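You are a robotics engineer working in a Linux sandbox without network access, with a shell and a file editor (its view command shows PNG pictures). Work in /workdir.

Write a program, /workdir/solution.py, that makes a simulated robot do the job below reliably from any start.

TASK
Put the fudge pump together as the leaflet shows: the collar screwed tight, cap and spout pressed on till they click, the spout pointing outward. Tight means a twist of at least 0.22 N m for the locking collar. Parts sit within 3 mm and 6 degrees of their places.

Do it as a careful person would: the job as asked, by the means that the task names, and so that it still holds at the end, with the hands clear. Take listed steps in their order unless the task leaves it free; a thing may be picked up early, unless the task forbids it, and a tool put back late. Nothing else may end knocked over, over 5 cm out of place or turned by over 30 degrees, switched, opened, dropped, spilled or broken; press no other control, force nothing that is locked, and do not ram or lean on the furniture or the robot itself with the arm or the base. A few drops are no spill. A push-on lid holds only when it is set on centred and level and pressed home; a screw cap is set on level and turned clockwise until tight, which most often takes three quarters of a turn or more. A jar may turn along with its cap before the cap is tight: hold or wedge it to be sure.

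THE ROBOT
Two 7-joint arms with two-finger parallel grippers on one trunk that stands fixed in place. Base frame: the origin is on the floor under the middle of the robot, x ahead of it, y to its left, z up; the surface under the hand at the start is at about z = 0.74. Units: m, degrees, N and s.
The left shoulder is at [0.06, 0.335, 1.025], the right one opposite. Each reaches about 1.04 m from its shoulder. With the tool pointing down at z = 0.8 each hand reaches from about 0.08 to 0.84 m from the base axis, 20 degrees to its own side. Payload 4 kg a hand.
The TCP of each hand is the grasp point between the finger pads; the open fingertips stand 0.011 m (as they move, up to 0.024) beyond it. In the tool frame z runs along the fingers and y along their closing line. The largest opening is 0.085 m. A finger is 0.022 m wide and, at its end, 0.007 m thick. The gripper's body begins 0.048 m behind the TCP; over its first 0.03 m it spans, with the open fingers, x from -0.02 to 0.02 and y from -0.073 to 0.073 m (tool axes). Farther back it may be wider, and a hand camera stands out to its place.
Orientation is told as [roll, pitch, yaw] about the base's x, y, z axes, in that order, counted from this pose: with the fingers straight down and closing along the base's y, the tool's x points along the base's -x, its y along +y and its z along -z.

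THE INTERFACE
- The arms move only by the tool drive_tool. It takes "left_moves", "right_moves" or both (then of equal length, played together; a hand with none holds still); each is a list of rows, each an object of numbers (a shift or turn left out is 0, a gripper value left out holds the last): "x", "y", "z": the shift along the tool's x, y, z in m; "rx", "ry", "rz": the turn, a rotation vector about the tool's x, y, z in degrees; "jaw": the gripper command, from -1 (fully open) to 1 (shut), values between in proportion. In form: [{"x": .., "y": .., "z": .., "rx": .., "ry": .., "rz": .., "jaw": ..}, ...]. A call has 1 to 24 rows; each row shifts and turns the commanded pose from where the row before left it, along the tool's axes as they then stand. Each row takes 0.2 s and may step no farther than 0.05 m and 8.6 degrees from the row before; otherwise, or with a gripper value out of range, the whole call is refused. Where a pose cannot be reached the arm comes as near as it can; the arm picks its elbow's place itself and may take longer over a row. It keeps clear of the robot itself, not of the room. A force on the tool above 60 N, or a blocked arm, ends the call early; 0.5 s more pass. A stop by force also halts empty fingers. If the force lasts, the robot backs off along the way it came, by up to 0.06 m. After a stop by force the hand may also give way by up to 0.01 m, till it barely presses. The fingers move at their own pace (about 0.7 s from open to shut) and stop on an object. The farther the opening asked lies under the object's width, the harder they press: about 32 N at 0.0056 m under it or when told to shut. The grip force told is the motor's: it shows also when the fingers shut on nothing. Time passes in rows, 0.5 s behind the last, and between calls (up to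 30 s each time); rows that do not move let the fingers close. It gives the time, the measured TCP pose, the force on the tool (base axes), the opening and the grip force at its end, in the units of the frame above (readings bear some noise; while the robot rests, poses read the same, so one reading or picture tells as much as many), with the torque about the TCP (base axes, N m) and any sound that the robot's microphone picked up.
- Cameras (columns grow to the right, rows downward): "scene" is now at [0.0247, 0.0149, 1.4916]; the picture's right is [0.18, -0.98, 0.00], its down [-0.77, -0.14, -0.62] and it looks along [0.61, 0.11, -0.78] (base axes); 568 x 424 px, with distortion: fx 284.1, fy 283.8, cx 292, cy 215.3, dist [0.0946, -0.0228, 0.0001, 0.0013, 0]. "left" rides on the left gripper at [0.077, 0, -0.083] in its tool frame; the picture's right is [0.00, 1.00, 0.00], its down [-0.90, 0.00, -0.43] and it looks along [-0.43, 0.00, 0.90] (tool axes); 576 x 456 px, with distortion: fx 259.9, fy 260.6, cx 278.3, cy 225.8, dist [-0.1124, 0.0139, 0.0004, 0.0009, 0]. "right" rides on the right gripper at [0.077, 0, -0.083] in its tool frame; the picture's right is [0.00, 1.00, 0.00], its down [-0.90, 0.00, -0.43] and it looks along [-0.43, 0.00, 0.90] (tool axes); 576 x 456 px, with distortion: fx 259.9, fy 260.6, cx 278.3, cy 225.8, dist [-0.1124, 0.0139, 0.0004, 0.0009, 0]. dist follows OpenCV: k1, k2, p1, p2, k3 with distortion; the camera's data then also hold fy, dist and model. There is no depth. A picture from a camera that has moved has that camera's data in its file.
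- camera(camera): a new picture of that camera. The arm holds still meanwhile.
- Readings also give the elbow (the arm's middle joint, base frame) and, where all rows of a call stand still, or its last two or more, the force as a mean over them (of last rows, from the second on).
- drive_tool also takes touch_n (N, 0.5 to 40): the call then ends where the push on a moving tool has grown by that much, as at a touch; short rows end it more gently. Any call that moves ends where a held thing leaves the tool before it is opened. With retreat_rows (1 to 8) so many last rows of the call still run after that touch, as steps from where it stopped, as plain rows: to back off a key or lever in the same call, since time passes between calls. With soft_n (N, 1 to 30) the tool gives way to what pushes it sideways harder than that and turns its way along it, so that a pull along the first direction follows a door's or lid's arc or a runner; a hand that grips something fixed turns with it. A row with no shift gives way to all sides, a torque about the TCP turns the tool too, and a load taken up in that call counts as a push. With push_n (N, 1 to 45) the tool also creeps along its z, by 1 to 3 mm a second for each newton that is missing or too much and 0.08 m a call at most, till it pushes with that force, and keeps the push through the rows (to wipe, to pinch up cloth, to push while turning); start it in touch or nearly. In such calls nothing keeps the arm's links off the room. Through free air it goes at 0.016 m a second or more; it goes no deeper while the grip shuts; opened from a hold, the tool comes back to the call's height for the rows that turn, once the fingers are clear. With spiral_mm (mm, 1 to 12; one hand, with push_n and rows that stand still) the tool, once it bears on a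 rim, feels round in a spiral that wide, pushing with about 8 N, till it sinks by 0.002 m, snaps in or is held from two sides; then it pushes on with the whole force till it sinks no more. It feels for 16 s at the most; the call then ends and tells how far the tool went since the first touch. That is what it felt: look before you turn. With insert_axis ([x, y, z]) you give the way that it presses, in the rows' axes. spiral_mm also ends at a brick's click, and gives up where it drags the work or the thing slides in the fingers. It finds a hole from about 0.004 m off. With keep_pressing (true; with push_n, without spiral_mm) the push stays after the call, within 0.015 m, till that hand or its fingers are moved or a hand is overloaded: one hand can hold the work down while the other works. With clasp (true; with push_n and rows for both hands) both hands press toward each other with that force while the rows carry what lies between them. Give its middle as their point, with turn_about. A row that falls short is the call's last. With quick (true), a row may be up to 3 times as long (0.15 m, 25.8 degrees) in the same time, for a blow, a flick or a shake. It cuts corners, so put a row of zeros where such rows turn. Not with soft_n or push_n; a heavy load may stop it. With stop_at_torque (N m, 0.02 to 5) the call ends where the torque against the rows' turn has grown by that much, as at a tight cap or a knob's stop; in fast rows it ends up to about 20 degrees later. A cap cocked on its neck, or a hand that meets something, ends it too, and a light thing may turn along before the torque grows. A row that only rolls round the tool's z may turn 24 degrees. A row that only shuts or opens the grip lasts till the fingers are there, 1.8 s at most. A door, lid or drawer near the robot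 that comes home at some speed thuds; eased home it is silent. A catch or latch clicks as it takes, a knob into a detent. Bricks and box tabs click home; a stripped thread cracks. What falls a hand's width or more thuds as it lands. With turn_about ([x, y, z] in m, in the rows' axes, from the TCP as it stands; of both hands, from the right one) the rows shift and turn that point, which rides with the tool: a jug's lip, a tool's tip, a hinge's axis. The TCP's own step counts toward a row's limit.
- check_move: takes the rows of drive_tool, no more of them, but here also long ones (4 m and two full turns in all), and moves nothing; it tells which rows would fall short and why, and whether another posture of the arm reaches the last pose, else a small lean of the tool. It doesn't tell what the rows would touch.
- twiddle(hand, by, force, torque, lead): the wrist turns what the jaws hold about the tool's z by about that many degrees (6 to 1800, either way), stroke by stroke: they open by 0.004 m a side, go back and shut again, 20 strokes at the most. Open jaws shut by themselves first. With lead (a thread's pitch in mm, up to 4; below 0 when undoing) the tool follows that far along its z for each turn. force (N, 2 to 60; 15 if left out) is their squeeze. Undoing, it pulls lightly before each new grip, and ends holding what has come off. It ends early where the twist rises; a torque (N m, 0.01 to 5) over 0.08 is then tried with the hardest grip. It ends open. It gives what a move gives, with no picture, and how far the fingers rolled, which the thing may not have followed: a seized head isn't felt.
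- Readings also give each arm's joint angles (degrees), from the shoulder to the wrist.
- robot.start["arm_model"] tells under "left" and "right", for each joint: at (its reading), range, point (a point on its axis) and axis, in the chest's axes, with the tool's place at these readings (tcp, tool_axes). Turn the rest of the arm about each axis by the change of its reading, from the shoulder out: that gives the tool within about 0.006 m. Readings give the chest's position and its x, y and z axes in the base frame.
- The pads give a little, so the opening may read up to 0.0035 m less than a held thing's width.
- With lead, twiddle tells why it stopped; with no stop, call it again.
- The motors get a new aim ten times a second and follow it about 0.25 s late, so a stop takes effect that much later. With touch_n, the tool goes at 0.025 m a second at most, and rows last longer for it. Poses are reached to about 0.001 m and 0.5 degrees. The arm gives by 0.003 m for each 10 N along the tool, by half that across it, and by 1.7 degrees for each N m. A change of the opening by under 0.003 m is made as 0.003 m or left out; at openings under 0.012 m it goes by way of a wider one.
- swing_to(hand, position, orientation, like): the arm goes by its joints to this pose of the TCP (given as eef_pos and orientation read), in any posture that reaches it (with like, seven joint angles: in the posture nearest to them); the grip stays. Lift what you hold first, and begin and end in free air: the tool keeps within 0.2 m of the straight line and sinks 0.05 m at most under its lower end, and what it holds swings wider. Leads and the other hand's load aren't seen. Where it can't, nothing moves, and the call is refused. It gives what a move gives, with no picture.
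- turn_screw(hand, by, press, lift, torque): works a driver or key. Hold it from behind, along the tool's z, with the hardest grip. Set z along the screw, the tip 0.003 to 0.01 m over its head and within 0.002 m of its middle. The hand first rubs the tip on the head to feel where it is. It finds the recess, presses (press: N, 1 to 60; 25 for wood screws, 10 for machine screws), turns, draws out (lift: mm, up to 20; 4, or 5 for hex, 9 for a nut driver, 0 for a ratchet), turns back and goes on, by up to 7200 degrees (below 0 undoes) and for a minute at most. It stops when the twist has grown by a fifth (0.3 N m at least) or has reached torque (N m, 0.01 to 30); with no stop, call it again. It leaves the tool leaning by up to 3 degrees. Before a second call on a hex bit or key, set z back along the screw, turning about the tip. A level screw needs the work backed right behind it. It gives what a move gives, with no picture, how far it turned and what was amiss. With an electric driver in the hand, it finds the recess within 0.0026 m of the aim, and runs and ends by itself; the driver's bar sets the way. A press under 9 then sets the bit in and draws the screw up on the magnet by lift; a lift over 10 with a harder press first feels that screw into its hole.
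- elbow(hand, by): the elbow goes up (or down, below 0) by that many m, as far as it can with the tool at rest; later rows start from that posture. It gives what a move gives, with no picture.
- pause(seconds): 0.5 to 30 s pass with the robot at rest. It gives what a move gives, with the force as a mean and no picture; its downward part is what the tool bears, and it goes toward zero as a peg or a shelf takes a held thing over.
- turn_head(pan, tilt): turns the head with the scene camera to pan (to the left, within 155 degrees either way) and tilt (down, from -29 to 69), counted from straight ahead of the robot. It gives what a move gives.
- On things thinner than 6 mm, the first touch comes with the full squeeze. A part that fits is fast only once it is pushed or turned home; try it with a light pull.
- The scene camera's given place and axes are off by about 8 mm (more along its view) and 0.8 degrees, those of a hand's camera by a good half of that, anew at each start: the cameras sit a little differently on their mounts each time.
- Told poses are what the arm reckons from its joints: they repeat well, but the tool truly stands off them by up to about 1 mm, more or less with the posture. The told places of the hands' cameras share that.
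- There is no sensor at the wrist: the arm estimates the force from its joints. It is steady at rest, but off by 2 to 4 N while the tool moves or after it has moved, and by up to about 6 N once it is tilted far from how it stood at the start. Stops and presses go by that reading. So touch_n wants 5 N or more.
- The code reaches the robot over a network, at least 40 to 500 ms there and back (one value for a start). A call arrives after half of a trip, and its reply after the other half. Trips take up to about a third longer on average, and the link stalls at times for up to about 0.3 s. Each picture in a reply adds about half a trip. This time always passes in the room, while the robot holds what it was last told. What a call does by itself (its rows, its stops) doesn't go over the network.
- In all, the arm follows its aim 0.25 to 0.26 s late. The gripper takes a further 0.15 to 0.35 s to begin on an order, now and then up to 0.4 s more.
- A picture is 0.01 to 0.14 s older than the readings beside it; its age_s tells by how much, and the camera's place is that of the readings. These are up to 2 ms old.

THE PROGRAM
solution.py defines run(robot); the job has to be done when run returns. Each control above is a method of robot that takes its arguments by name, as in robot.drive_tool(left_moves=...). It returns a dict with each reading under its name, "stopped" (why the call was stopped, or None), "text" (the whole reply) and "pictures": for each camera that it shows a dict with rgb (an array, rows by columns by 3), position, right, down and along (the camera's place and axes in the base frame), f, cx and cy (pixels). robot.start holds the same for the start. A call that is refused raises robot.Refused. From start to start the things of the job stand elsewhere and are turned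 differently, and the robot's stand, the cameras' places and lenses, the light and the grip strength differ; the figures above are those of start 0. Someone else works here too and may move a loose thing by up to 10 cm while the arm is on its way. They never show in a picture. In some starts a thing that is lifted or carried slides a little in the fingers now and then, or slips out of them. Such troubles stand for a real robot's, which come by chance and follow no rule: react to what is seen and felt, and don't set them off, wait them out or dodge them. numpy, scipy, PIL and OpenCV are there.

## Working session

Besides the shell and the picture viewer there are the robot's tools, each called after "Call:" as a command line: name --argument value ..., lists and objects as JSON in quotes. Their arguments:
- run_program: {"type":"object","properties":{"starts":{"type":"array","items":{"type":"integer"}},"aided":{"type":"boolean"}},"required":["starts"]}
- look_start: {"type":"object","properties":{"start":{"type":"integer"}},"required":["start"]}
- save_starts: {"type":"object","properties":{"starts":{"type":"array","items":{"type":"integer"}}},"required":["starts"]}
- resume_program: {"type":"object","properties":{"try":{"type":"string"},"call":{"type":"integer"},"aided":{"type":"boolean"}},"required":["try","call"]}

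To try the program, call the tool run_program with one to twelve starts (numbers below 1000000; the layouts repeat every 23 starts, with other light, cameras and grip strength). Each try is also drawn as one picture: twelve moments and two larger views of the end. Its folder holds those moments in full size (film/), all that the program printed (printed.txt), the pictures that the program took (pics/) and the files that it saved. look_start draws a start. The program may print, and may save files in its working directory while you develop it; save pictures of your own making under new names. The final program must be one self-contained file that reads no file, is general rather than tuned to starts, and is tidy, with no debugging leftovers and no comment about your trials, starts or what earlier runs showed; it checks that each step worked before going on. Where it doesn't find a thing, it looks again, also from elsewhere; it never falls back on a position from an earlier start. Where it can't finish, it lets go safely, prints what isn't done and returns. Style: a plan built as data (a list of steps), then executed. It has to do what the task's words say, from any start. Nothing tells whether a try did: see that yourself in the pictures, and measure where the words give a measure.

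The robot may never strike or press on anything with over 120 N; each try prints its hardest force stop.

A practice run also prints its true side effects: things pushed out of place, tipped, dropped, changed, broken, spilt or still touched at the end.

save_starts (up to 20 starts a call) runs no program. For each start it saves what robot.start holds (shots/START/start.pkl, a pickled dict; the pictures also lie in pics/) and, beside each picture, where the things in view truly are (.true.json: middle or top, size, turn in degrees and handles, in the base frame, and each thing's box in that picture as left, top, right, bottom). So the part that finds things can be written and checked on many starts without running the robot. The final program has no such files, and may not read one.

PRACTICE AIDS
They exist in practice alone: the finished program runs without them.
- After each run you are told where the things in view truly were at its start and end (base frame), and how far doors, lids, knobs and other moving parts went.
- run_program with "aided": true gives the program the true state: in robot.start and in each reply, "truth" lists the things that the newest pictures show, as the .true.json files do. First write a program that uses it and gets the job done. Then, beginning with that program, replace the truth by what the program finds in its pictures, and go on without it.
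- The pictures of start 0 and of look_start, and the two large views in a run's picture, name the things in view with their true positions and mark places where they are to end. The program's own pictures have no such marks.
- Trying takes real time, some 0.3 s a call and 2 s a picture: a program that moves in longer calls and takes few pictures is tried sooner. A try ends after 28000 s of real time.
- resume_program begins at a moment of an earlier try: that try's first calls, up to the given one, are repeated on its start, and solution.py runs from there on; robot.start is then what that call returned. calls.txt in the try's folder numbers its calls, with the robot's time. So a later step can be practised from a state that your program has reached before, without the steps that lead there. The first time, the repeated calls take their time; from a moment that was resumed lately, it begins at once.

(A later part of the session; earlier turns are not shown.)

```bash
cd /workdir && cat src/50_job*
```

```text
# ---------------------------------------------------------------- doing the job

TOUCH = 7             # the rise in force that counts as a touch, in N
BEARING = 30          # how hard the hand bears on the collar while it turns it, in N
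TIGHT = 0.26          # the twist from which the collar counts as tight, in N m
STROKE = 120          # how far the collar is turned in one grip, in degrees
LEAD = 2              # how far it sinks with each turn, in mm
PIPE = 12 * MM        # how thick the spout's pipe is


class Worker:
    """Gets about, looks at things, and takes and leaves them."""

    def __init__(self, robot, things):
        self.arms = [Arm(robot, "left"), Arm(robot, "right")]
        self.scene = Scene(things)
        self.pump = self.scene.pump
        self.planner = Planner(self.scene, self.arms)
        self.views = []

    def travel(self, arm, goal, swivel=0):
        for other in self.arms:
            if other is not arm:
                self.park(other)
        self.move(arm, goal, swivel)

    def move(self, arm, goal, swivel):
        *vias, last = self.planner.route(arm, goal, swivel)
        for via in vias:
            if min(np.abs(via - arm.joints).max(), np.abs(via - last).max()) > 1:
                arm.swing(via)
        arm.swing(last, goal)
        arm.rest()

    def park(self, arm):
        if not arm.parked:
            self.move(arm, frame(leaning(0, 10), (0.36, 1.4 * arm.shoulder[1], 1.02)), 0)
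            arm.parked = True

    def survey(self):
        """Pictures of the whole table."""
        views, height = [], 0.93 + max(self.pump.shape.skin[:, 2].max() - 0.12, 0)
        stops = [(0.41, 0.13), (0.56, 0.13), (0.71, 0.13), (0.71, 0.39), (0.56, 0.39), (0.41, 0.39)]
        for arm in self.arms:
            shots = []
            for x, y in stops:
                place = (x - 0.01 * self.planner.whim, 0.03 + y * np.sign(arm.shoulder[1]), height)
                self.travel(arm, frame(leaning(0, 10 + (x > 0.7) * (15 + 200 * (height - 0.93))), place))
                arm.open_wide()
                shots.append((arm.picture(), arm.pose))
            if arm.mount is MOUNT:
                arm.mount = calibrated_mount([picture for picture, _ in shots])
            views += [View(picture, tool, arm.mount, OPEN) for picture, tool in shots]
        return views

    def take_stock(self, *_):
        """Finds the things whose places are not known."""
        self.views = []
        views = self.survey()
        self.scene.update(views)
        for thing in self.scene.things:
            if thing.pose is None:
                self.scene.find(thing, views)
        if self.pump.pose is None:
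            raise Setback("the pump's body is not to be seen")

    def look_round(self, point, skip, count=3, straight=False):
        """New views of a point, by which all things in sight but those to skip are followed."""
        self.views = []
        for choice in self.planner.viewpoints(point, skip, count, straight):
            self.travel(choice.arm, choice.tool, choice.swivel)
            choice.arm.open_wide()
            self.views.append(choice.arm.look())
        if not self.views:
            raise Setback("there is no place to look from")
        self.scene.update(self.views, skip)

    def inspect(self, thing):
        """Finds a thing anew from close by: first where it was, then further off, then anywhere."""
        for _ in range(4):
            if thing.pose is None:
                self.take_stock()
            if thing.pose is None:
                break
            place = thing.place
            self.look_round(place, [thing])
            if not self.scene.find(thing, self.views, nearby=True):
                thing.forget()
            elif np.linalg.norm(thing.place - place) < 0.025:
                return
        raise Setback(f"the {thing.name} is not to be seen")

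    def sight_pump(self, views):
        """Corrects the pump's pose; it may have been shoved a little."""
        pump = self.pump
        pump.pose[2, 3] = TABLE
        if self.scene.gone(pump, views):
            self.scene.find(pump, views, nearby=True)
            raise Setback("the pump has been moved")
        views, starts, blurs = self.scene.only(pump, views), pump.pose @ spin([0, -8, 8]), np.repeat([5, 3, 1.5], 4)
        shoved, scores = climbed(pump.shape, starts, views, (2.5, 2.5, 0, 0, 0, 3), blurs, pump.pivot)
        fits = np.array([refined(pump.shape, start, views, FLAT_SIGMAS, pump.pivot)
                         for start in (pump.pose, shoved[scores.argmax()])])
        pump.pose = levelled(fits[np.argmax(likeness(pump.shape, fits, views, 1.0, 256) - (0, 0.015))])

    def sight_load(self, arm, view):
        """Corrects where the held part sits between the fingers, which may have let it slide or swing."""
        part, pivot, views = arm.load, arm.handle.middle, [view.exclude([])]
        shape, pose = part.gripped or part.shape, arm.pose @ arm.held
        closing, along = arm.pose[:3, 1], (pose @ arm.handle.pose)[:3, 2]
        axes = np.c_[np.cross(closing, along), closing, along]
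        sigmas = np.array([3, 0.3, 2, 0.3, 6 * bool(part.tilts), 4 * (not part.round)]) + 0.01
        swings = np.array([0, -1, 1, -2, 2] if part.tilts else [0]) * 0.25
        swung, blurs = nudged(pose, np.outer(swings, np.r_[0, 0, 0, closing]), pivot), np.repeat([4, 2.5, 1.5], 4)
        slid, _ = climbed(shape.seen_from(pose, view), swung, views, sigmas, blurs, pivot, axes, stiffness=0.01)
        fits = [refined(shape, start, views, 0.4 * sigmas, pivot, axes) for start in (pose, *slid)]
        stayed, *moved = (likeness(shape.seen_from(fit, view), fit[None], views, 1.0)[0] for fit in fits)
        part.pose = fits[np.argmax([max(1.15 * stayed, stayed + 0.04), *moved - 0.08 * np.abs(swings)])]
        arm.held = inverse(arm.pose) @ part.pose

    def grasp(self, part, choice, handle, pose):
        """Comes to a handle, looks once more, shuts the fingers on it and lifts the part."""
        arm, part.pose = choice.arm, pose
        arm.jaw(handle.width * MM + SLACK)
        self.travel(arm, backed(choice.tool, STANDOFF + 0.01), choice.swivel)
        view = arm.look()
        if self.scene.update([view], [part]) or self.scene.gone(part, [view]):
            raise Setback("something has been moved")
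        self.scene.refit(part, self.views + [view])
        if part.round:
            part.pose = unspun(pose, part.pose, handle.middle)
        tool = unspun(pose, part.pose, handle.middle) @ inverse(pose) @ choice.tool
        arm.reach(backed(tool, 0.025), touch_n=TOUCH + 3)
        if arm.glide(tool, 0.005, touch_n=TOUCH + 1):
            if arm.miss(tool) > 3 * MM:
                raise Setback(f"the fingers met something on the way to the {part.name}")
            arm.glide(raised(arm.pose, 1.5 * MM))
        elif arm.miss(tool) > 0.8 * MM:
            arm.glide(tool)
        arm.jaw(0)
        if arm.opening < 4 * MM:
            part.forget()
        if not handle.fits(arm.opening):
            raise Setback(f"the fingers did not shut on the {part.name} as they should")
        arm.load, arm.handle, arm.misses = part, handle, 0
        arm.held = handle.squared(inverse(arm.pose) @ part.pose)
        self.lift(arm)
        return arm

    def lift(self, arm):
        """Raises the hand straight up till it and its load are clear of everything."""
        rises = np.arange(0.03, 0.15, 0.01)
        clear = self.scene.room(raised(arm.pose, rises[:, None]), arm.bulk(), [arm.load]) > 4 * MM
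        arm.glide(raised(arm.pose, rises[np.argmax(clear)]), 0.01)
        arm.check_load()

    def carry_over(self, arm, goal):
        """Brings the load to where the camera sees the goal; gives the index of the pose chosen."""
        choice = self.planner.placing(arm, arm.load, arm.handle, arm.held, goal)
        if not np.isfinite(choice.cost):
            raise Setback(f"the {arm.load.name} cannot be set down as it sits in the hand")
        self.travel(arm, stood_back(raised(goal.poses[choice.index], goal.rise) @ inverse(arm.held)), choice.swivel)
        arm.check_load()
        return choice.index

    def set_down(self, arm):
        """Leaves the load on a free place of the table."""
        goal = self.planner.table_goal(arm.load, arm.handle, arm.held)
        pose = goal.poses[self.carry_over(arm, goal)]
        self.sight_load(arm, arm.look())
        arm.reach(raised(pose, goal.rise) @ inverse(arm.held), 2 * MM)
        idle = arm.upthrust()
        arm.glide(raised(pose, -4 * MM) @ inverse(arm.held), 0.003, touch_n=TOUCH)
        arm.release(idle)

    def move_aside(self, part):
        found = self.planner.picking(part, aside=True)
        if not found:
            raise Setback(f"the {part.name} cannot be grasped where it lies")
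        self.set_down(self.grasp(part, *found))

    def holder(self, part):
        return next((arm for arm in self.arms if arm.load is part), None)

    def recover(self):
        """Notes what the hands still hold, and takes them back from whatever they are at."""
        for arm in self.arms:
            if arm.parked:
                continue
            arm.rest()
            hemmed = self.planner.gaps(arm, arm.joints[None])[0][0] < 0.012
            if arm.load:
                arm.load.pose = arm.pose @ arm.held
                if not arm.handle.fits(arm.opening):
                    arm.load.pose[2, 3], arm.load = TABLE, None
            if hemmed and arm.load:
                self.lift(arm)
            elif hemmed:
                arm.jaw(min(arm.opening + SLACK * arm.shut, OPEN))
                arm.glide(backed(arm.pose, STANDOFF), 0.01)

    def stand_clear(self, *_):
        for arm in self.arms:
            if arm.load:
                self.set_down(arm)
        for arm in self.arms:
            self.park(arm)


class Fitter(Worker):
    """The actions that the plan names. Each can be run again after a setback, and leaves out what is done."""

    def on_seat(self, part, height, yaw=0):
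        return self.pump.pose @ part.seat.local(height, yaw)

    def near_seat(self, part):
        return part.pose is not None and np.linalg.norm((part.pose - self.on_seat(part, 0))[:2, 3]) < 0.03

    def sight_seat(self, part):
        """Looks for a part on its seat; gives its height over home and its yaw, or None if it is not there."""
        seat, before = part.seat, part.pose
        part.pose = self.on_seat(part, seat.home, heading(before[:3, 0]) - heading(self.pump.pose[:3, 0]))
        point = carry(part.pose, part.handles[0].middle[None])[0]
        self.look_round(point, [part, self.pump], 1 if seat.drops else 3, seat.drops)
        self.sight_pump(self.views)
        home, views = self.on_seat(part, seat.home), [view.exclude([]) for view in self.views]
        shape = part.shape if seat.drops else part.shape.plus(self.pump.shape, inverse(seat.local(seat.home)), False)
        rises, yaws = (0,) if seat.drops else (0, 3, 6, 9), (0,) if part.round else range(0, 360, 6)
        starts = np.array([raised(home, rise * MM) @ spin(yaw) for rise in rises for yaw in yaws])
        starts = starts[np.argsort(-likeness(shape, starts, views, 2))[:4]]
        sigmas = (0.7, 0.7, 0 if seat.drops else 1.5, 0, 0, 0 if part.round else 3)
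        fits, scores = climbed(shape, starts, views, sigmas, np.repeat([2, 1.4, 1], 3), np.zeros(3))
        fit = fits[scores.argmax()]
        rise = (fit - home)[2, 3]
        if scores.max() < seat.sure or not -5 * MM < rise < 10 * MM:
            part.pose = before
            return None
        part.pose = fit
        return rise, wrapped(heading(fit[:3, 0]) - heading(home[:3, 0]))

    def take(self, part):
        """Grasps a part that is not on its seat yet, if need be by way of a free place on the table."""
        seat, arm = part.seat, self.holder(part)
        if arm and arm.misses < 2:
            return
        if arm:
            self.set_down(arm)
        seen = self.near_seat(part) and self.sight_seat(part)
        if seen and (seat.drops or seen[0] < (seat.end - seat.home + 3) * MM) and (part.clicked or not seat.click):
            return
        for _ in range(4):
            if not seen:
                self.inspect(part)
            found, seen = self.planner.picking(part), None
            if found:
                return self.grasp(part, *found)
            self.move_aside(part)
        raise Setback(f"the {part.name} cannot be brought to the pump")

    def gauge(self, ball):
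        """The fingers tell which of the two balls it is."""
        arm = self.holder(ball)
        if arm:
            ball.seat, ball.gripped = SMALL_VALVE if arm.opening < arm.handle.width * MM else LARGE_VALVE

    def make_room(self, *_):
        """Moves aside the parts that the finished pump would hem in."""
        finished = Thing("finished pump", FINISHED, (0, 0, 0), pose=self.pump.pose)
        for part in self.scene.known():
            if part.seat and np.linalg.norm((part.place - self.pump.place)[:2]) < 0.2:
                self.scene.things.append(finished)
                hemmed = not self.planner.picking(part, aside=True)
                self.scene.things.remove(finished)
                if hemmed:
                    self.inspect(part)
                    self.move_aside(part)

    def rod_offset(self, view):
        """How far the top of the plunger's rod stands beside the barrel's axis."""
        top = self.pump.pose @ shift(np.array([BARREL, 0, ROD_TOP]) * MM)
        fit = climbed(ROD, top[None], [view], (1.5, 1.5, 0, 0, 0, 0), (2, 2, 1.5, 1, 1), np.zeros(3))[0][0]
        return (refined(ROD, fit, [view], (1, 1, 0.2, 0.5, 0.5, 0.01), np.zeros(3)) - top)[:3, 3] * (1, 1, 0)

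    def line_up(self, arm):
        """Brings the load to just over its last mouth; gives its yaw there."""
        part, seat = arm.load, arm.load.seat
        yaw = seat.yaws[self.carry_over(arm, self.planner.seat_goal(part, arm.handle, arm.held))]
        view = arm.look()
        self.sight_load(arm, view)
        if len(seat.mouths) == 1:
            self.sight_pump([view])
        offset = shift(self.rod_offset(view) if seat.mouths == (ROD_TOP,) else np.zeros(3))
        for mouth in seat.mouths:
            arm.reach(offset @ self.on_seat(part, mouth + 9, yaw) @ inverse(arm.held))
            arm.check_load()
            view = arm.look()
            self.sight_load(arm, view)
            if mouth != seat.mouths[0]:
                self.pump.pose = levelled(refined(self.pump.shape, self.pump.pose, [view],
                                                  (1, 1, 0.2, 0.01, 0.01, 1), self.pump.pivot))
            arm.reach(offset @ self.on_seat(part, mouth + 4, yaw) @ inverse(arm.held), 0.4 * MM)
        return yaw

    def put(self, part):
        """Lowers a held part onto its seat and leaves it there."""
        arm, seat = self.holder(part), part.seat
        if not arm:
            return
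        arm.misses += 1
        end = self.on_seat(part, seat.end, self.line_up(arm)) @ inverse(arm.held)
        idle, arm.sounds = arm.upthrust(), ""
        arm.glide(end if seat.drops else raised(end, -5 * MM), 0.003, touch_n=TOUCH)
        if arm.above(end) > 3 * MM and seat.feel and not arm.heard_click():
            arm.feel()
        if seat.click and arm.above(end) < seat.snag:
            arm.press(seat.click)
        short, part.clicked = arm.above(end), arm.heard_click()
        if not part.clicked and (short > seat.snag or seat.click):
            arm.ease(idle)
            raise Setback(f"the {part.name} stopped {short / MM:.1f} mm short of its seat")
        arm.release(idle)

    def wind(self, arm, axis, idle):
        """Turns the gripped collar on by a stroke; tells whether it is tight.

        The torque reading is rough, so each stop is put to the test by a few small turns more.
        """
        start, left = heading(arm.pose[:3, 0]), STROKE
        arm.drive([{}] * 5, push_n=BEARING)
        while left > 10 and arm.orbit(axis, -left, push_n=BEARING, stop_at_torque=0.28):
            arm.drive([{}] * 5, push_n=BEARING)
            torques = []
            while len(torques) < 3 and max(torques, default=0) < 2 * TIGHT:
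                arm.orbit(axis, -4, push_n=BEARING)
                torques.append(arm.torque() - idle)
            if np.mean(torques) > TIGHT:
                return True
            left = STROKE - (start - heading(arm.pose[:3, 0])) % 360
        return False

    def tighten(self, collar):
        """Screws the collar down, bearing on it so that the body cannot turn along."""
        seat, handle = collar.seat, collar.handles[0]
        opening, yaws = handle.width * MM + 2 * SLACK, np.arange(0.0, 360, 15)
        grip = backed(frame(leaning(0, 0), (handle.span[0] + 1) * MM * Z), fingertip(handle.width * MM))
        stations = [self.on_seat(collar, seat.end, yaws - turned) @ grip for turned in np.linspace(0, STROKE + 12, 3)]
        costs = self.planner.crowding(stations[0], opening, [collar])
        choice = cheapest(self.planner.options(self.arms, [raised(stations[0], 0.025), *stations], costs))
        if not np.isfinite(choice.cost):
            raise Setback("the collar cannot be reached from above")
        arm, torques, tight = choice.arm, [], False
        arm.jaw(opening)
        self.travel(arm, choice.tool, choice.swivel)
        idle = arm.upthrust()
        for height in np.maximum(seat.end - np.arange(15) * STROKE / 360 * LEAD, seat.home):
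            self.sight_pump([arm.look()])
            torques.append(arm.torque())
            arm.reach(self.on_seat(collar, height, yaws[choice.index]) @ grip, 0.8 * MM)
            torques.append(arm.torque())
            arm.jaw(0)
            if not handle.fits(arm.opening):
                raise Setback("the fingers did not shut on the collar")
            tight = self.wind(arm, self.on_seat(collar, 0)[:3, 3], np.mean(torques))
            arm.ease(idle)
            arm.jaw(opening)
            if tight:
                break
        arm.glide(raised(arm.pose, 0.025), 0.01)
        if not tight:
            raise Setback("the collar does not come tight")

    def spout_grip(self, spout, yaw, by):
        """How to turn the seated spout by its level pipe: choice, tool pose, and whether it is to be pressed so."""
        centre = self.on_seat(spout, spout.seat.end)
        along, side, lean, roll = np.array(list(product((7, 20, 32), (0, 180), (0, 15, 30, -15), (0, 25, -25)))).T
        grips = frame(turn(X, roll) @ leaning(side, lean), np.c_[along, 0 * along, 0 * along + 62] * MM)
        stations = [centre @ spin(yaw + by * share) @ backed(grips, 8 * MM) for share in (0, 0.5, 1)]
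        presses = (along == 7) & (roll == 0) & (by == -yaw)
        costs = 5 * ~presses + np.abs(lean) / 15 + np.abs(roll) / 15
        costs += sum(self.planner.crowding(station, PIPE + SLACK, [spout]) for station in stations)
        choice = cheapest(self.planner.options(self.arms, [backed(stations[0], STANDOFF), *stations], costs))
        if not np.isfinite(choice.cost):
            raise Setback("the spout cannot be reached from above")
        return choice, stations[0][choice.index], presses[choice.index]

    def turn_spout(self, spout):
        """Turns the spout outward on its tube, and presses it home if the grip allows; tells whether it clicked."""
        seen = self.sight_seat(spout)
        if not seen:
            raise Setback("the spout is not on its tube")
        by = -np.clip(seen[1], -65, 65)
        choice, tool, presses = self.spout_grip(spout, seen[1], by)
        arm, centre = choice.arm, self.on_seat(spout, spout.seat.end)
        arm.jaw(PIPE + SLACK)
        self.travel(arm, choice.tool, choice.swivel)
        arm.reach(tool, step=0.006, touch_n=TOUCH + 3)
        idle, arm.sounds = arm.upthrust(), ""
        arm.jaw(0)
        if abs(arm.opening - PIPE) > 3 * MM:
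            raise Setback("the fingers did not shut on the spout")
        arm.orbit(centre[:3, 3], by)
        arm.rest()
        if presses:
            arm.press(30)
            arm.ease(idle)
        arm.jaw(PIPE + SLACK)
        arm.glide(backed(arm.pose, STANDOFF), 0.01)
        spout.pose = centre @ spin(seen[1] + by)
        return arm.heard_click()

    def click_outward(self, spout):
        if not any(self.turn_spout(spout) for _ in range(4)):
            raise Setback("the spout does not click")

    def accept(self, part):
        """Checks by sight that a part sits at home; from then on it counts as a piece of the pump."""
        seen = self.sight_seat(part)
        if not seen or seen[0] > part.seat.play * MM or abs(seen[1]) > 6 and not part.round:
            raise Setback(f"the {part.name} is not seen in its place")
        if not part.seat.drops:
            self.pump.shape = self.pump.shape.plus(part.shape, part.seat.local(part.seat.home))
        self.scene.things.remove(part)
```

```bash
cd /workdir && cat src/60_plan* && cat dev/devtail.py && cat dev/ed.py dev/tr.sh dev/par.sh dev/load.py dev/q2.py dev/n2.py && ls
```

```text
# ---------------------------------------------------------------- the plan

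LARGE_VALVE = Seat(BARREL, 15, (NECK_TOP,), NECK_TOP + 1, drops=True, sure=1.1), Shape().ball(9)
SMALL_VALVE = Seat(TUBE, 94, (TUBE_TOP,), TUBE_TOP + 1, drops=True, sure=1.45), Shape().ball(7)


def inventory():
    """The things on the table, in the order in which they are searched for: the plainest to see first."""
    ring = dict(shape=RING, anchor=(0, 0, 7), tilts=(30, 90), sure=0.3, flips=True,
                handles=(Handle(25.7, (0, 14), (1.5, 3, 5), 35, (0, 180, 90)),))
    ball = dict(shape=BALL, anchor=(0, 0, 8), grid=2.5, sure=0.6, seat=LARGE_VALVE[0],
                handles=(Handle(15.8, (6, 9), (1.5, 3, 4.5), 0),))
    return [
        Thing("leaflet", LEAFLET, (20, 0, 40), rolls=120, grid=6, facing=30),
        Thing("small board", SMALL_BOARD, (0, 0, 8), rolls=60, grid=7),
        Thing("large board", LARGE_BOARD, (0, 0, 8), rolls=60, grid=7),
        Thing("body", BODY, (BARREL, 0, NECK_TOP), rolls=24, grid=5),
        Thing("cover", COVER, (-54.5, 0, 12), (9,), rolls=36, grid=5, round=False,
              seat=Seat(BARREL + 6.5, 100, (ROD_TOP, NECK_TOP), feel=False, yaws=(0,)),
              handles=(Handle(14.8, (3, 19), (4.3, 7), 6, foot=(-54.5, 0, 0),
                              bearings=(0, 20, -20, 40, -40, 180, 160, -160, 140, -140)),)),
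        Thing("first ring", seat=Seat(BARREL, 138, (ROD_TOP,)), **ring),
        Thing("second ring", seat=Seat(BARREL, 152, (ROD_TOP,)), **ring),
        Thing("cap", CAP, (0, 0, 23), (70, 180), sure=0.3, seat=Seat(BARREL, 176, (ROD_TOP,), click=16),
              handles=(Handle(37.1, (18, 28), (10, 13), 35, (0, 70)), Handle(22.6, (0, 17), (-6, -9), None, (70,)))),
        Thing("collar", COLLAR, (0, 0, 25), (10, 110, 180), grid=4, seat=Seat(BARREL, 104, (ROD_TOP,), 110, play=1.2),
              handles=(Handle(39.2, (20, 34), (21, 23), 35, (0, 90)), Handle(53.2, (0, 19), (2, -6), None, (0, 90)))),
        Thing("plunger", PLUNGER, (0, 0, 9), (96,), seat=Seat(BARREL, 72, (NECK_TOP,)),
              handles=(Handle(11.5, (70, 116), (75, 92), 5, (0, 96)), Handle(11.5, (20, 70), (24, 40), None, (0, 96)),
                       Handle(33.8, (0, 18), (-2, 2), None, (96,)))),
        Thing("spout", SPOUT, (0, 0, 10), (98, -98), rolls=45, round=False,
              seat=Seat(TUBE, 104, (TUBE_TOP,), 105.5, sure=0.25, yaws=tuple(range(-105, 106, 15)), yaw_cost=0.01),
              handles=(Handle(28.8, (1, 21), (3, 6), 82, (100,)), Handle(11.9, (22, 50), (25,), 82, (100,)),
                       Handle(11.9, (10, 42), (12, 18), None, (90,), foot=(0, 0, 61.6), pitch=87.7))),
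        Thing("spring", SPRING, (0, 0, 25), (90,), rolls=3, sure=0.28, flips=True,
              seat=Seat(BARREL, 22, (NECK_TOP,), 91, drops=True, sure=0.4),
              handles=(Handle(33.1, (25, 50), (30, 34), 35, (0, 180, 90)),)),
        Thing("first ball", **ball),
        Thing("second ball", **ball),
    ]


# The leaflet's steps: what is to be done, with which part, and by which actions.
PLAN = [
    ("find the parts", None, ("take_stock",)),
    ("drop one valve ball in", "first ball", ("take", "gauge", "put", "accept")),
    ("drop the other valve ball in", "second ball", ("take", "gauge", "put", "accept")),
    ("put the spring in", "spring", ("take", "put", "accept")),
    ("put the plunger in", "plunger", ("take", "put", "accept")),
    ("make room round the pump", None, ("make_room",)),
    ("put the cover on", "cover", ("take", "put", "accept")),
    ("screw the collar on tight", "collar", ("take", "put", "tighten", "accept")),
    ("put the first ring on", "first ring", ("take", "put", "accept")),
    ("put the second ring on", "second ring", ("take", "put", "accept")),
    ("press the cap on", "cap", ("take", "put", "accept")),
    ("press the spout on, pointing outward", "spout", ("take", "put", "click_outward", "accept")),
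]
LAST_STEP = ("take the hands away", None, ("stand_clear",))


def attempt(fitter, step, tries=6):
    """Carries a step out, trying again after setbacks; tells whether it is done."""
    what, name, actions = step
    for count in range(tries):
        try:
            fitter.planner.whim = 0.7 * count
            fitter.recover()
            for action in actions:
                getattr(fitter, action)(fitter.scene.named.get(name))
            return True
        except Setback as setback:
            print(f"{what}: {setback}")
    return False


def run(robot):
    fitter, steps = Fitter(robot, inventory()), list(PLAN)
    while steps and attempt(fitter, steps[0]):
        steps.pop(0)
    if not attempt(fitter, LAST_STEP, 3):
        print("The hands could not be taken away.")
    print("Not done: " + "; ".join(step[0] for step in steps) if steps else "The pump is put together.")


# ======== development only
import pickle as _pk, time as _tm
np.set_printoptions(precision=1, suppress=True, linewidth=250)
_LOG=[]; _TXT=open('trace.txt','w'); _ST={'step':'','truth':{},'n':0,'job':None}
def _say(*a):
    print(*a,file=_TXT,flush=True)
def _truth(r):
    for t in r.get('truth') or []: _ST['truth'][t['name']]=t
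_call=Arm.call
def _c(self,control,**a):
    _ST['n']+=1
    try: s=_call(self,control,**a)
    except Setback as e: _ST['n']-=1; raise
    r=self.reply; h=self.side; m=a.get(h+'_moves'); ex={k:v for k,v in a.items() if k not in(h+'_moves','hand','position','orientation','like','seconds','insert_axis')}
    if 'push_n' in a and r.get('truth'): ex['T']=[(t['yaw'],t['centre'][2]) for t in r['truth'] if t['name'] in('locking collar','pump body')]
    if s: s=s.replace(' hand)',')').replace('the force on the tool changed by as much as was asked','TOUCH').replace('the torque grew by the amount asked','TORQUE').split('; the comm')[0]
    if control!='pause' or r.get('heard'):
        _say(f"  {_ST['n']} t{r['time']:.0f} {h[0]} {control[:5]}",len(m) if m else '',('jaw' if m and 'jaw' in m[0] else ''),ex or '',self.pose[:3,3]*1000,'F',self.read('contact_force'),'Mz %.2f'%self.read('moment')[2],'w %.1f'%(self.opening*1000),(s or '')[:90],r.get('heard') or '',self.joints.round().astype(int) if control=='swing_to' else '')
    return s
Arm.call=_c
def _pic(self):
    self.rest(); _ST['n']+=1
    r=self.robot.camera(camera=self.side); p=r['pictures'][self.side]; _truth(r)
    q=dict(p); q['rgb']=cv2.imencode('.png',p['rgb'])[1]
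    job=_ST['job']
    e=dict(n=_ST['n'],step=_ST['step'],side=self.side,pic=q,tool=self.pose,mount=self.mount,w=self.opening,truth=r.get('truth'),load=self.load and self.load.name,held=self.held,poses={t.name:None if t.pose is None else t.pose.copy() for t in job.scene.things})
    with open('looks.pkl','ab') as f: _pk.dump(e,f)
    _say(f"  {_ST['n']} picture"); return p
Arm.picture=_pic
_TN={'body':'pump body','cover':'pump cover','cap':'plunger cap','collar':'locking collar','plunger':'pump plunger','spout':'pump spout','spring':'pump spring','small board':'small drying board','large board':'large drying board'}
def _err(th,pose=None):
    pose=th.pose if pose is None else pose
    ts=[t for t in _ST['last'] if t['name']==_TN.get(th.name) or ('ball' in th.name and 'ball' in t['name']) or (th.name.endswith(' ring') and 'portion' in t['name'])] if _ST.get('last') else []
    if pose is None or not ts: return 'at %s'%(None if pose is None else pose[:3,3]*1000)
    def d(t): return (carry(pose,np.array([(.024,0,.035) if 'spout' in t['name'] else (0,0,.008) if 'ball' in t['name'] else (0,0,t['size'][2]/2)]))[0]-t['centre'])*1000
    t=min(ts,key=lambda t:np.linalg.norm(d(t)))
    return f"err {d(t)} tilt {tilt(pose):.1f}/{t['tilt']}"+('' if th.round and th.name!='body' else f" yaw {wrapped(heading(pose[:3,0])-t['yaw']):.1f}")
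_tr=_truth
def _truth(r):
    if r.get('truth'):
        keep=[t for t in _ST.get('last',[]) if t['name'] not in [u['name'] for u in r['truth']]]
        _ST['last']=r['truth']+keep
_cl=climbed
def climbed(*a,**k):
    r=_cl(*a,**k); _ST['score']=r[1].max(); return r
_se=searched
def searched(thing,views,area,floor):
    t=_tm.time(); p,s=_se(thing,views,area,floor); _say(f' searched {thing.name} {len(views)}v {np.ptp(area,axis=0)[0]:.2f} score {s.max(initial=0):.2f}',_err(thing,p[s.argmax()]) if len(p) else None,f'{_tm.time()-t:.1f}s'); return p,s
def _wrap(cls,name,after):
    f=getattr(cls,name)
    def g(self,*a,**k):
        t=_tm.time(); r=f(self,*a,**k); x=after(self,r,*a,**k)
        if x: _say(' '+name,x,f'{_tm.time()-t:.1f}s' if cls is Planner else '')
        return r
    setattr(cls,name,g)
_wrap(Scene,'refit',lambda s,r,th,v:f'{th.name} {_err(th)}')
_wrap(Scene,'gone',lambda s,r,th,v:r and th.name)
_wrap(Fitter,'sight_load',lambda s,r,arm,v:f'{arm.load.name} {_err(arm.load)} like {likeness(arm.load.shape,arm.load.pose[None],[v],1.)[0]:.2f} held {arm.held[:3,3]*1000} {np.degrees(np.arctan2(arm.held[0,2],-arm.held[2,2])):.1f}')
_wrap(Fitter,'rod_offset',lambda s,r,v:f"{r*1000} {_err(s.scene.named['plunger'],shift(r/2)@s.pump.pose@shift((-.012,0,.072)))}")
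_wrap(Fitter,'sight_seat',lambda s,r,p:f'{p.name} score {_ST["score"]:.2f} '+('None' if r is None else f'dz {r[0]*1000:.1f} yaw {r[1]:.1f} {_err(p)}'))
_wrap(Fitter,'wind',lambda s,r,arm,ax,idle:f'{r} idle {idle:.2f}')
_wrap(Arm,'above',lambda s,r,t:f'{r*1000:.1f}')
_wrap(Planner,'picking',lambda s,r,p,aside=False:f'{p.name} aside={aside} NONE' if not r else f'{p.name} aside={aside} {r[0].arm.side} cost {r[0].cost:.1f} swivel {r[0].swivel} w {r[1].width} lean {np.degrees(np.arctan2((inverse(r[0].tool)@r[2])[0,2],-(inverse(r[0].tool)@r[2])[2,2])):.0f} bearing {heading(r[0].tool[:3,0]+r[0].tool[:3,2]):.0f}')
_att=attempt
def attempt(job,step,tries=6):
    _ST['job']=job; _ST['step']=step[0]; _say('==',step[0],_ST['n'])
    with open('states.pkl','ab') as f: _pk.dump(dict(n=_ST['n'],step=step[0],poses={t.name:t.pose for t in job.scene.things},mounts=[a.mount for a in job.arms],parked=[a.parked for a in job.arms],seats={t.name:t.seat is SMALL_VALVE[0] for t in job.scene.named.values()}),f)
    if STOP and step[0].startswith(STOP): raise SystemExit
    return _att(job,step,min(tries,TRIES))
_init=Setback.__init__
def _si(self,m): _say(' SETBACK',m[:200]); _init(self,m)
Setback.__init__=_si
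_run=run
def run(robot):
    try:
        if RESUME: return _resume(robot)
        _run(robot)
    except SystemExit: pass
def _resume(robot):
    job,steps=Fitter(robot,inventory()),list(PLAN); st=RESUME; _ST['n']=st['n']
    while steps[0][0]!=st['step']:
        w,p,a=steps.pop(0)
        if p:
            part=job.scene.named[p]; job.scene.things.remove(part)
            if not part.seat.drops: job.pump.shape=job.pump.shape.plus(part.shape,part.seat.local(part.seat.home))
    for t in job.scene.things: t.pose=None if st['poses'][t.name] is None else np.array(st['poses'][t.name])
    for a,m,p in zip(job.arms,st['mounts'],st['parked']): a.mount=np.array(m); a.parked=p
    while steps and attempt(job,steps[0]): steps.pop(0)
    attempt(job,LAST_STEP,3); print('left',len(steps))
def edit(p,*pairs):
    p='/workdir/src/'+p; s=open(p).read()
    for a,b in pairs:
        assert s.count(a)==1,(p,a,s.count(a)); s=s.replace(a,b)
    open(p,'w').write(s)
def between(p,a,b,new):
    p='/workdir/src/'+p; s=open(p).read(); i=s.index(a); j=s.index(b,i) if b else len(s); open(p,'w').write(s[:i]+new+s[j:])
#!/bin/bash
# tr.sh run step [width]: the trace of one step
awk -v p="== $2" 'index($0,"== ")==1{on=index($0,p)==1} on' /workdir/runs/$1/trace.txt | sed -E 's/ +/ /g; s/\[ /[/g; s/ \]/]/g; s/ Mz [-0-9.]+//' | cut -c1-${3:-150}
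#!/bin/bash
# par.sh script args... : runs the script on halves of the args in two processes
export OMP_NUM_THREADS=1; s=$1; shift; A=("$@"); n=${#A[@]}; h=$(( (n+1)/2 ))
PIC=a python $s ${A[@]:0:$h} > /tmp/par1.txt 2>&1 &
PIC=b python $s ${A[@]:$h} > /tmp/par2.txt 2>&1; wait; cat /tmp/par1.txt /tmp/par2.txt
import glob,pickle,time,sys
for f in sorted(glob.glob('/workdir/src/*.py')): exec(compile(open(f).read(),f,'exec'))
np.set_printoptions(precision=2,suppress=True,linewidth=200)
sys.path.insert(0,'/workdir/dev')
from mont import mont
def rpy2R(o): return Rotation.from_euler('xyz',o,degrees=True).as_matrix()@np.diag([-1.,1,-1])
def logviews(run,start,mode='eef'):
    L=[e for e in pickle.load(open(f'/workdir/runs/{run}/log.pkl','rb')) if e[1]!='scene']
    M={}
    for h in('left','right'):
        ps=[e[2] for e in L if e[1]==h and e[4][h+'_gripper_width']>.0845]
        if len(ps)<3: ps=[pickle.load(open(f'/workdir/shots/{start}/start.pkl','rb'))['pictures'][h]]
        M[h]=calibrated_mount(ps[:8])
    out=[]
    for n,c,p,t,r in L:
        T=frame(rpy2R(r[c+'_orientation']),r[c+'_eef_pos']) if mode=='eef' else frame(np.c_[p['right'],p['down'],p['along']],p['position'])@inverse(MOUNT)
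        v=View(p,T,M[c],r[c+'_gripper_width']); v.rgb=p['rgb']; v.truth=t or []; v.side=c; v.w=r[c+'_gripper_width']; out.append(v)
    return out,M
def draw(v,items,X0=None,half=.05,size=420,mask=False):
    im=np.ascontiguousarray(v.rgb[...,::-1]).copy()
    if mask: im[~v.free]=im[~v.free]*.7+np.array([60,0,60])
    if X0 is None: c=v.rgb.shape[1]/2+.5j*v.rgb.shape[0]; s=size/v.rgb.shape[1]; wh=(size,int(v.rgb.shape[0]*s))
    else:
        l=carry(inverse(v.pose),np.array([X0])); c=v.lens.pixels(l)[0]; s=size/2/(half/l[0,2]*260); wh=(size,size)
    o=wh[0]/2+.5j*wh[1]
    im=cv2.warpAffine(im,np.array([[-s,0,o.real+s*c.real],[0,-s,o.imag+s*c.imag]]),wh,flags=cv2.INTER_CUBIC)
    for sh,pose in items:
        rel=inverse(v.pose)@pose; P,_=sh.outline(inverse(rel)[:3,3]); q=v.lens.pixels(carry(rel,P)); q=q[v.at(~v.hand,q)]
        for u in o-s*(q-c): cv2.circle(im,(int(u.real*8),int(u.imag*8)),9,(0,0,255),-1,cv2.LINE_AA,3)
    return im
NAMES={'large valve ball':'BALL','small valve ball':'BALL','pump spring':'SPRING','pump plunger':'PLUNGER','pump cover':'COVER','portion ring':'RING','locking collar':'COLLAR','plunger cap':'CAP','pump spout':'SPOUT','pump body':'BODY','fudge pump leaflet':'LEAFLET','large drying board':'LARGE_BOARD','small drying board':'SMALL_BOARD'}
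def tcentre(t):
    return np.array({'pump spout':(.024,0,.035)}.get(t['name'],(0,0,t['size'][2]/2)))
def tposes(t):
    """candidate poses from a truth entry"""
    c=tcentre(t)
    if t['name']=='fudge pump leaflet':
        R=turn(Z,t['yaw']+90); return frame(R,np.r_[t['centre'][:2],TABLE]-R@(.0965,0,0))[None]
    if t['tilt']<1 or 'ball' in t['name']: R=turn(Z,t['yaw'])[None]
    else:
        R=np.array([turn(turn(Z,a)@X,t['tilt'])@turn(Z,b) for a in range(0,360,6) for b in (range(0,360,6) if t['name'] in('pump spout','pump cover') else [0])])
        if t['name'] in('pump spout','pump cover'): R=R[np.abs(wrapped(heading(R[:,:,0])-t['yaw']))<6]
    return frame(R,np.array(t['centre'])-R@c)
def tfit(t,views):
    sh=globals()[NAMES[t['name']]]; P=tposes(t)
    p=P[np.argmax(likeness(sh,P,views,1.5))] if len(P)>1 else P[0]
    return sh,p
def fscore(sh,pose,views,blur=1.):
    tot=n=0
    for v in views:
        if not hasattr(v,'ev'): v.ev={}
        k=(sh.colour,blur)
        if k not in v.ev: v.ev[k]=v.evidence(sh.colour,blur)
        rel=inverse(v.pose)@pose; P,T=sh.outline(inverse(rel)[:3,3]); px,nm=v.lens.edges(carry(rel,P),T@rel[:3,:3].T)
        f=sampled(v.ev[k],px[None])[0]; n2=nm*nm
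        tot+=(f[:,0]*n2.real+f[:,1]*n2.imag).sum(); n+=f[:,3].sum()
    return tot/(n+1)
def near(V,c,n):
    c=np.array(c)
    d=[np.linalg.norm(v.pose[:3,3]-c) if v.at(~v.hand,v.lens.pixels(carry(inverse(v.pose),c[None])))[0] and carry(inverse(v.pose),c[None])[0,2]>.03 else 9 for v in V]
    return [V[i] for i in np.argsort(d)[:n] if d[i]<9]
def stream(f):
    with open(f,'rb') as h:
        while True:
            try: yield pickle.load(h)
            except EOFError: return
def looks(run):
    L=list(stream(f'/workdir/runs/{run}/looks.pkl'))
    for e in L: e['pic']['rgb']=cv2.imdecode(e['pic']['rgb'],1)
    return L
def mkview(e,mount=None):
    v=View(e['pic'],e['tool'],e['mount'] if mount is None else mount,e['w']); v.rgb=e['pic']['rgb']; v.truth=e['truth'] or []; v.side=e['side']; v.e=e; return v
def surveyviews(L):
    M={h:calibrated_mount([e['pic'] for e in L[:12] if e['side']==h]) for h in('left','right')}
    return [mkview(e,M[e['side']]) for e in L[:12]],M
def rss():
    return [int(re.search(k+r':\s+(\d+)',s).group(1))//1024 for k in('VmRSS','VmHWM')]
TN={'body':'pump body','cover':'pump cover','cap':'plunger cap','collar':'locking collar','plunger':'pump plunger','spout':'pump spout','spring':'pump spring','small board':'small drying board','large board':'large drying board'}
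def alltruth(L):
    out=[]
    for e in L[::-1]:
        for t in e['truth'] or []:
            if not any(u['name']==t['name'] and (t['name']!='portion ring' or np.linalg.norm(np.subtract(u['centre'],t['centre']))<.01) for u in out): out.append(t)
    return out
def err(th,T,pose=None):
    pose=th.pose if pose is None else pose
    ts=[t for t in T if t['name']==TN.get(th.name) or ('ball' in th.name and 'ball' in t['name']) or (th.name.endswith(' ring') and 'portion' in t['name'])]
    if pose is None or not ts: return None
    def d(t): return (carry(pose,np.array([(.024,0,.035) if 'spout' in t['name'] else (0,0,.008) if 'ball' in t['name'] else (0,0,t['size'][2]/2)]))[0]-t['centre'])*1000
    t=min(ts,key=lambda t:np.linalg.norm(d(t)))
    return np.r_[d(t),tilt(pose),t['tilt'],wrapped(heading(pose[:3,0])-t['yaw'])]
exec(open('/workdir/dev/load.py').read())
# table pose from the three inspection views
import os
out=[]
for run in sys.argv[1:]:
    L=looks(run)
    for step in [p for p in PLAN if p[1] and 'ball' not in p[1]]:
        es=[e for e in L if e['step']==step[0]][:3]
        if len(es)<3 or any(e['load'] for e in es): continue
        S=Scene(inventory()); th=S.named[step[1]]
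        for t in S.things: t.pose=es[-1]['poses'].get(t.name)
        if th.pose is None: continue
        V=[mkview(e) for e in es]; T=alltruth(es)
        e0=err(th,T)
        if e0 is None or np.linalg.norm(e0[:3])>15: continue
        area=th.place[:2]+np.multiply.outer((0.02,0.14),[(-1,-1),(1,1)]); M=S.only(th,V)
        ps,sc=map(np.concatenate,zip(*[searched(th,M,a,lambda p:S.floor(p,[th])) for a in area]))
        sc=sc-[60*max(S.overlap(th,p)-1.5*MM,0) for p in ps]
        E=np.array([err(th,T,p) for p in ps]); k=sc.argmax(); th.pose=ps[k]; S.refit(th,V); e=err(th,T)
        out.append((run,th.name,E,sc,e))
        tl=lambda a:np.minimum(a,180-a) if th.flips else a
        if abs(tl(e[3])-tl(e[4]))>3 or np.linalg.norm(e[:3])>3:
            g=np.abs(tl(E[:,3])-tl(E[:,4]))<3
            print(run,th.name,e.round(1)[:5],'best %.2f right %.2f'%(sc[k],sc[g].max(initial=0)),flush=True)
pickle.dump(out,open(f'/tmp/q2_{os.environ.get("PIC","a")}.pkl','wb')); print(len(out))
exec(open('/workdir/dev/load.py').read())
import re
def seatcases(run):
    """(part name, looks, pump shape) for each sight_seat call of a run"""
    L={e['n']:e for e in looks(run)}; pics=[]; shape=BODY; inv={t.name:t for t in inventory()}; cur=None
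    for line in open(f'/workdir/runs/{run}/trace.txt'):
        if line.startswith('=='):
            if cur and not inv[cur].seat.drops: shape=shape.plus(inv[cur].shape,inv[cur].seat.local(inv[cur].seat.home))
            cur=next((p[1] for p in PLAN if line[3:].startswith(p[0])),None)
        m=re.match(r'\s+(\d+) picture',line)
        if m: pics.append(int(m.group(1)))
        if line.startswith(' sight_seat') and not inv[cur].seat.drops: yield cur,[L[n] for n in pics[-3:]],shape,line.strip()
if __name__=='__main__':
  ims=[]
  for run in sys.argv[2:]:
    for name,es,shape,line in seatcases(run):
        if name!=sys.argv[1]: continue
        part=[t for t in inventory() if t.name==name][0]; seat=part.seat
        V=[mkview(e) for e in es]; T=alltruth(es); tb=[t for t in T if t['name']=='pump body']
        pp=es[-1]['poses']['body']; home=pp@seat.local(seat.home)
        sh=part.shape.plus(shape,inverse(seat.local(seat.home)),False)
        out=[]
        for r in range(-4,15,2):
            f,s=climbed(sh,raised(home,r*MM)[None],V,(1,1,0,0,0,0),np.repeat([2,1.4,1],3),np.zeros(3)); out.append(s[0])
        print(run,np.round(out,2),line[10:60])
        if 'None' in line or len(sys.argv)<5: ims.append(np.hstack([draw(v,[(sh,home)],carry(home,part.handles[0].middle[None])[0],.06,380) for v in V]))
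  if ims: cv2.imwrite('/workdir/pics/q.png',np.vstack(ims[:2]))
dev
dump.py
pics
runs
shots
solution.py
src
start0
```

```bash
cd /workdir && cat dev/tq.py && ls runs | tr '\n' ' ' && python dev/tq.py $(ls runs | grep -E '^02[4-8]_') 2>&1 | cut -c1-220 | tail -60
```

```text
import glob,re,sys
for f in sorted(sum([glob.glob(f'/workdir/runs/{p}_*/trace.txt') for p in sys.argv[1:]],[])):
    tests=[]; cur=None; out=[]; tot=0
    for l in open(f):
        m=re.search(r"drive (\d+) +\{'push_n': \d+,? ?(.*?)\} .*Mz (-?[\d.]+) w [\d.]+ (.*)",l)
        if m and 'spiral' not in l:
            n=int(m[1]); T=re.findall(r'\((-?[\d.]+), ([\d.]+)\)',m[2]); mz=float(m[3])
            if 'TORQUE' in l: cur=[]; tests.append(cur)
            elif 'stop_at' in l: cur=None
            elif cur is not None: cur.append((mz,T))
        m=re.match(r' wind (\w+) idle (-?[\d.]+)',l)
        if m:
            idle=float(m[2])
            for k,t in enumerate(tests):
                last=k==len(tests)-1 and m[1]=='True'
                v=[round(a-idle,2) for a,_ in t]
                if last or max(v)>0.22: out.append(('TIGHT ' if last else 'no ')+str(v)+(' z%s c%s b%s'%(t[-1][1][0][1],[int(float(x[1][0][0])) for x in t],[int(float(x[1][1][0])) for x in t]) if last and len(t[-1][1])>1 else ''))
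            tot+=len(tests); tests=[]; cur=None
    print(f.split('/')[-2][9:],tot,'; '.join(out))
003_start0 004_start0 005_start0 006_start1 007_start1 008_start1 009_start1 010_start1 011_start1 012_start1 013_start1 014_start1 015_start1 016_start1 017_start0 017_start10 017_start11 017_start12 017_start2 017_start3 017_start4 017_start5 017_start6 017_start7 017_start8 017_start9 018_start0 018_start1 018_start10 018_start11 018_start2 018_start3 018_start4 018_start5 018_start6 018_start7 018_start8 018_start9 019_start12 019_start13 019_start14 019_start15 019_start16 019_start17 019_start18 019_start19 019_start20 019_start21 019_start22 020_start1 020_start10 020_start19 021_start23 021_start27 021_start30 021_start35 021_start39 021_start42 021_start44 021_start45 022_start35 023_start35 024_start48 024_start49 024_start51 024_start52 024_start54 024_start55 024_start57 024_start59 028_start1004 028_start1009 028_start1011 028_start1025 028_start1030 028_start1031 028_start1049 028_start1051 028_start1052 
```

```bash
cd /workdir && python dev/tq.py 021 023 024 028 2>&1 | cut -c1-260 | tail -60
```

```text
23 1 TIGHT [-0.06, 0.56, 0.77, 0.78] z0.861 c[-38, -41, -43, -47] b[-90, -90, -90, -92]
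27 2 TIGHT [0.0, 0.51, 0.73, 1.0] z0.861 c[104, 101, 97, 95] b[-92, -92, -92, -92]
30 2 TIGHT [-0.15, 0.81, 1.0, 0.57] z0.861 c[138, 136, 133, 132] b[-90, -90, -90, -90]
35 2 TIGHT [-0.15, 0.75, 0.74, 0.35] z0.861 c[-16, -18, -20, -20] b[-97, -97, -97, -97]
39 0 
42 0 
44 3 TIGHT [0.02, 0.28, 0.69, 0.88] z0.861 c[-127, -130, -133, -136] b[-90, -90, -90, -90]
45 0 
48 4 TIGHT [0.07, 0.21, 0.82] z0.861 c[97, 94, 91] b[-90, -90, -90]
49 2 TIGHT [-0.2, 0.21, 0.73] z0.861 c[-50, -53, -56] b[-98, -98, -98]
51 1 TIGHT [-0.08, 0.47, 0.91] z0.861 c[-20, -23, -26] b[-90, -91, -91]
52 2 TIGHT [-0.23, 0.55] z0.861 c[-60, -61] b[-100, -100]
54 4 TIGHT [-0.14, 0.54] z0.861 c[100, 97] b[-85, -85]
55 1 TIGHT [-0.03, 0.49, 0.93] z0.861 c[156, 153, 150] b[-93, -93, -93]
57 4 TIGHT [-0.04, 0.6] z0.861 c[147, 144] b[-90, -90]
59 1 TIGHT [0.07, 0.52, 0.87] z0.861 c[-3, -6, -9] b[-90, -90, -90]
1004 2 TIGHT [0.05, 0.49, 0.73] z0.861 c[-132, -135, -138] b[-85, -85, -85]
1009 0 
1011 1 TIGHT [-0.06, 0.4, 0.95] z0.861 c[160, 158, 155] b[-93, -93, -93]
1025 1 TIGHT [0.13, 0.48, 0.66] z0.861 c[29, 26, 24] b[-89, -89, -89]
1030 2 TIGHT [-0.22, 0.42, 0.23, 0.25] z0.861 c[66, 63, 62, 61] b[-85, -85, -85, -85]
1031 1 TIGHT [-0.15, 0.73] z0.861 c[-36, -38] b[-87, -87]
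1049 1 TIGHT [-0.19, 0.26, 0.68] z0.861 c[-125, -128, -131] b[-91, -91, -91]
1051 6 no [0.09, 0.24, 0.2, 0.15]; TIGHT [0.15, 0.28, 0.31, 0.27] z0.865 c[136, 132, 128, 124] b[-70, -70, -70, -70]; TIGHT [0.0, 0.21, 0.53] z0.861 c[167, 164, 161] b[-70, -70, -70]
1052 0 
```

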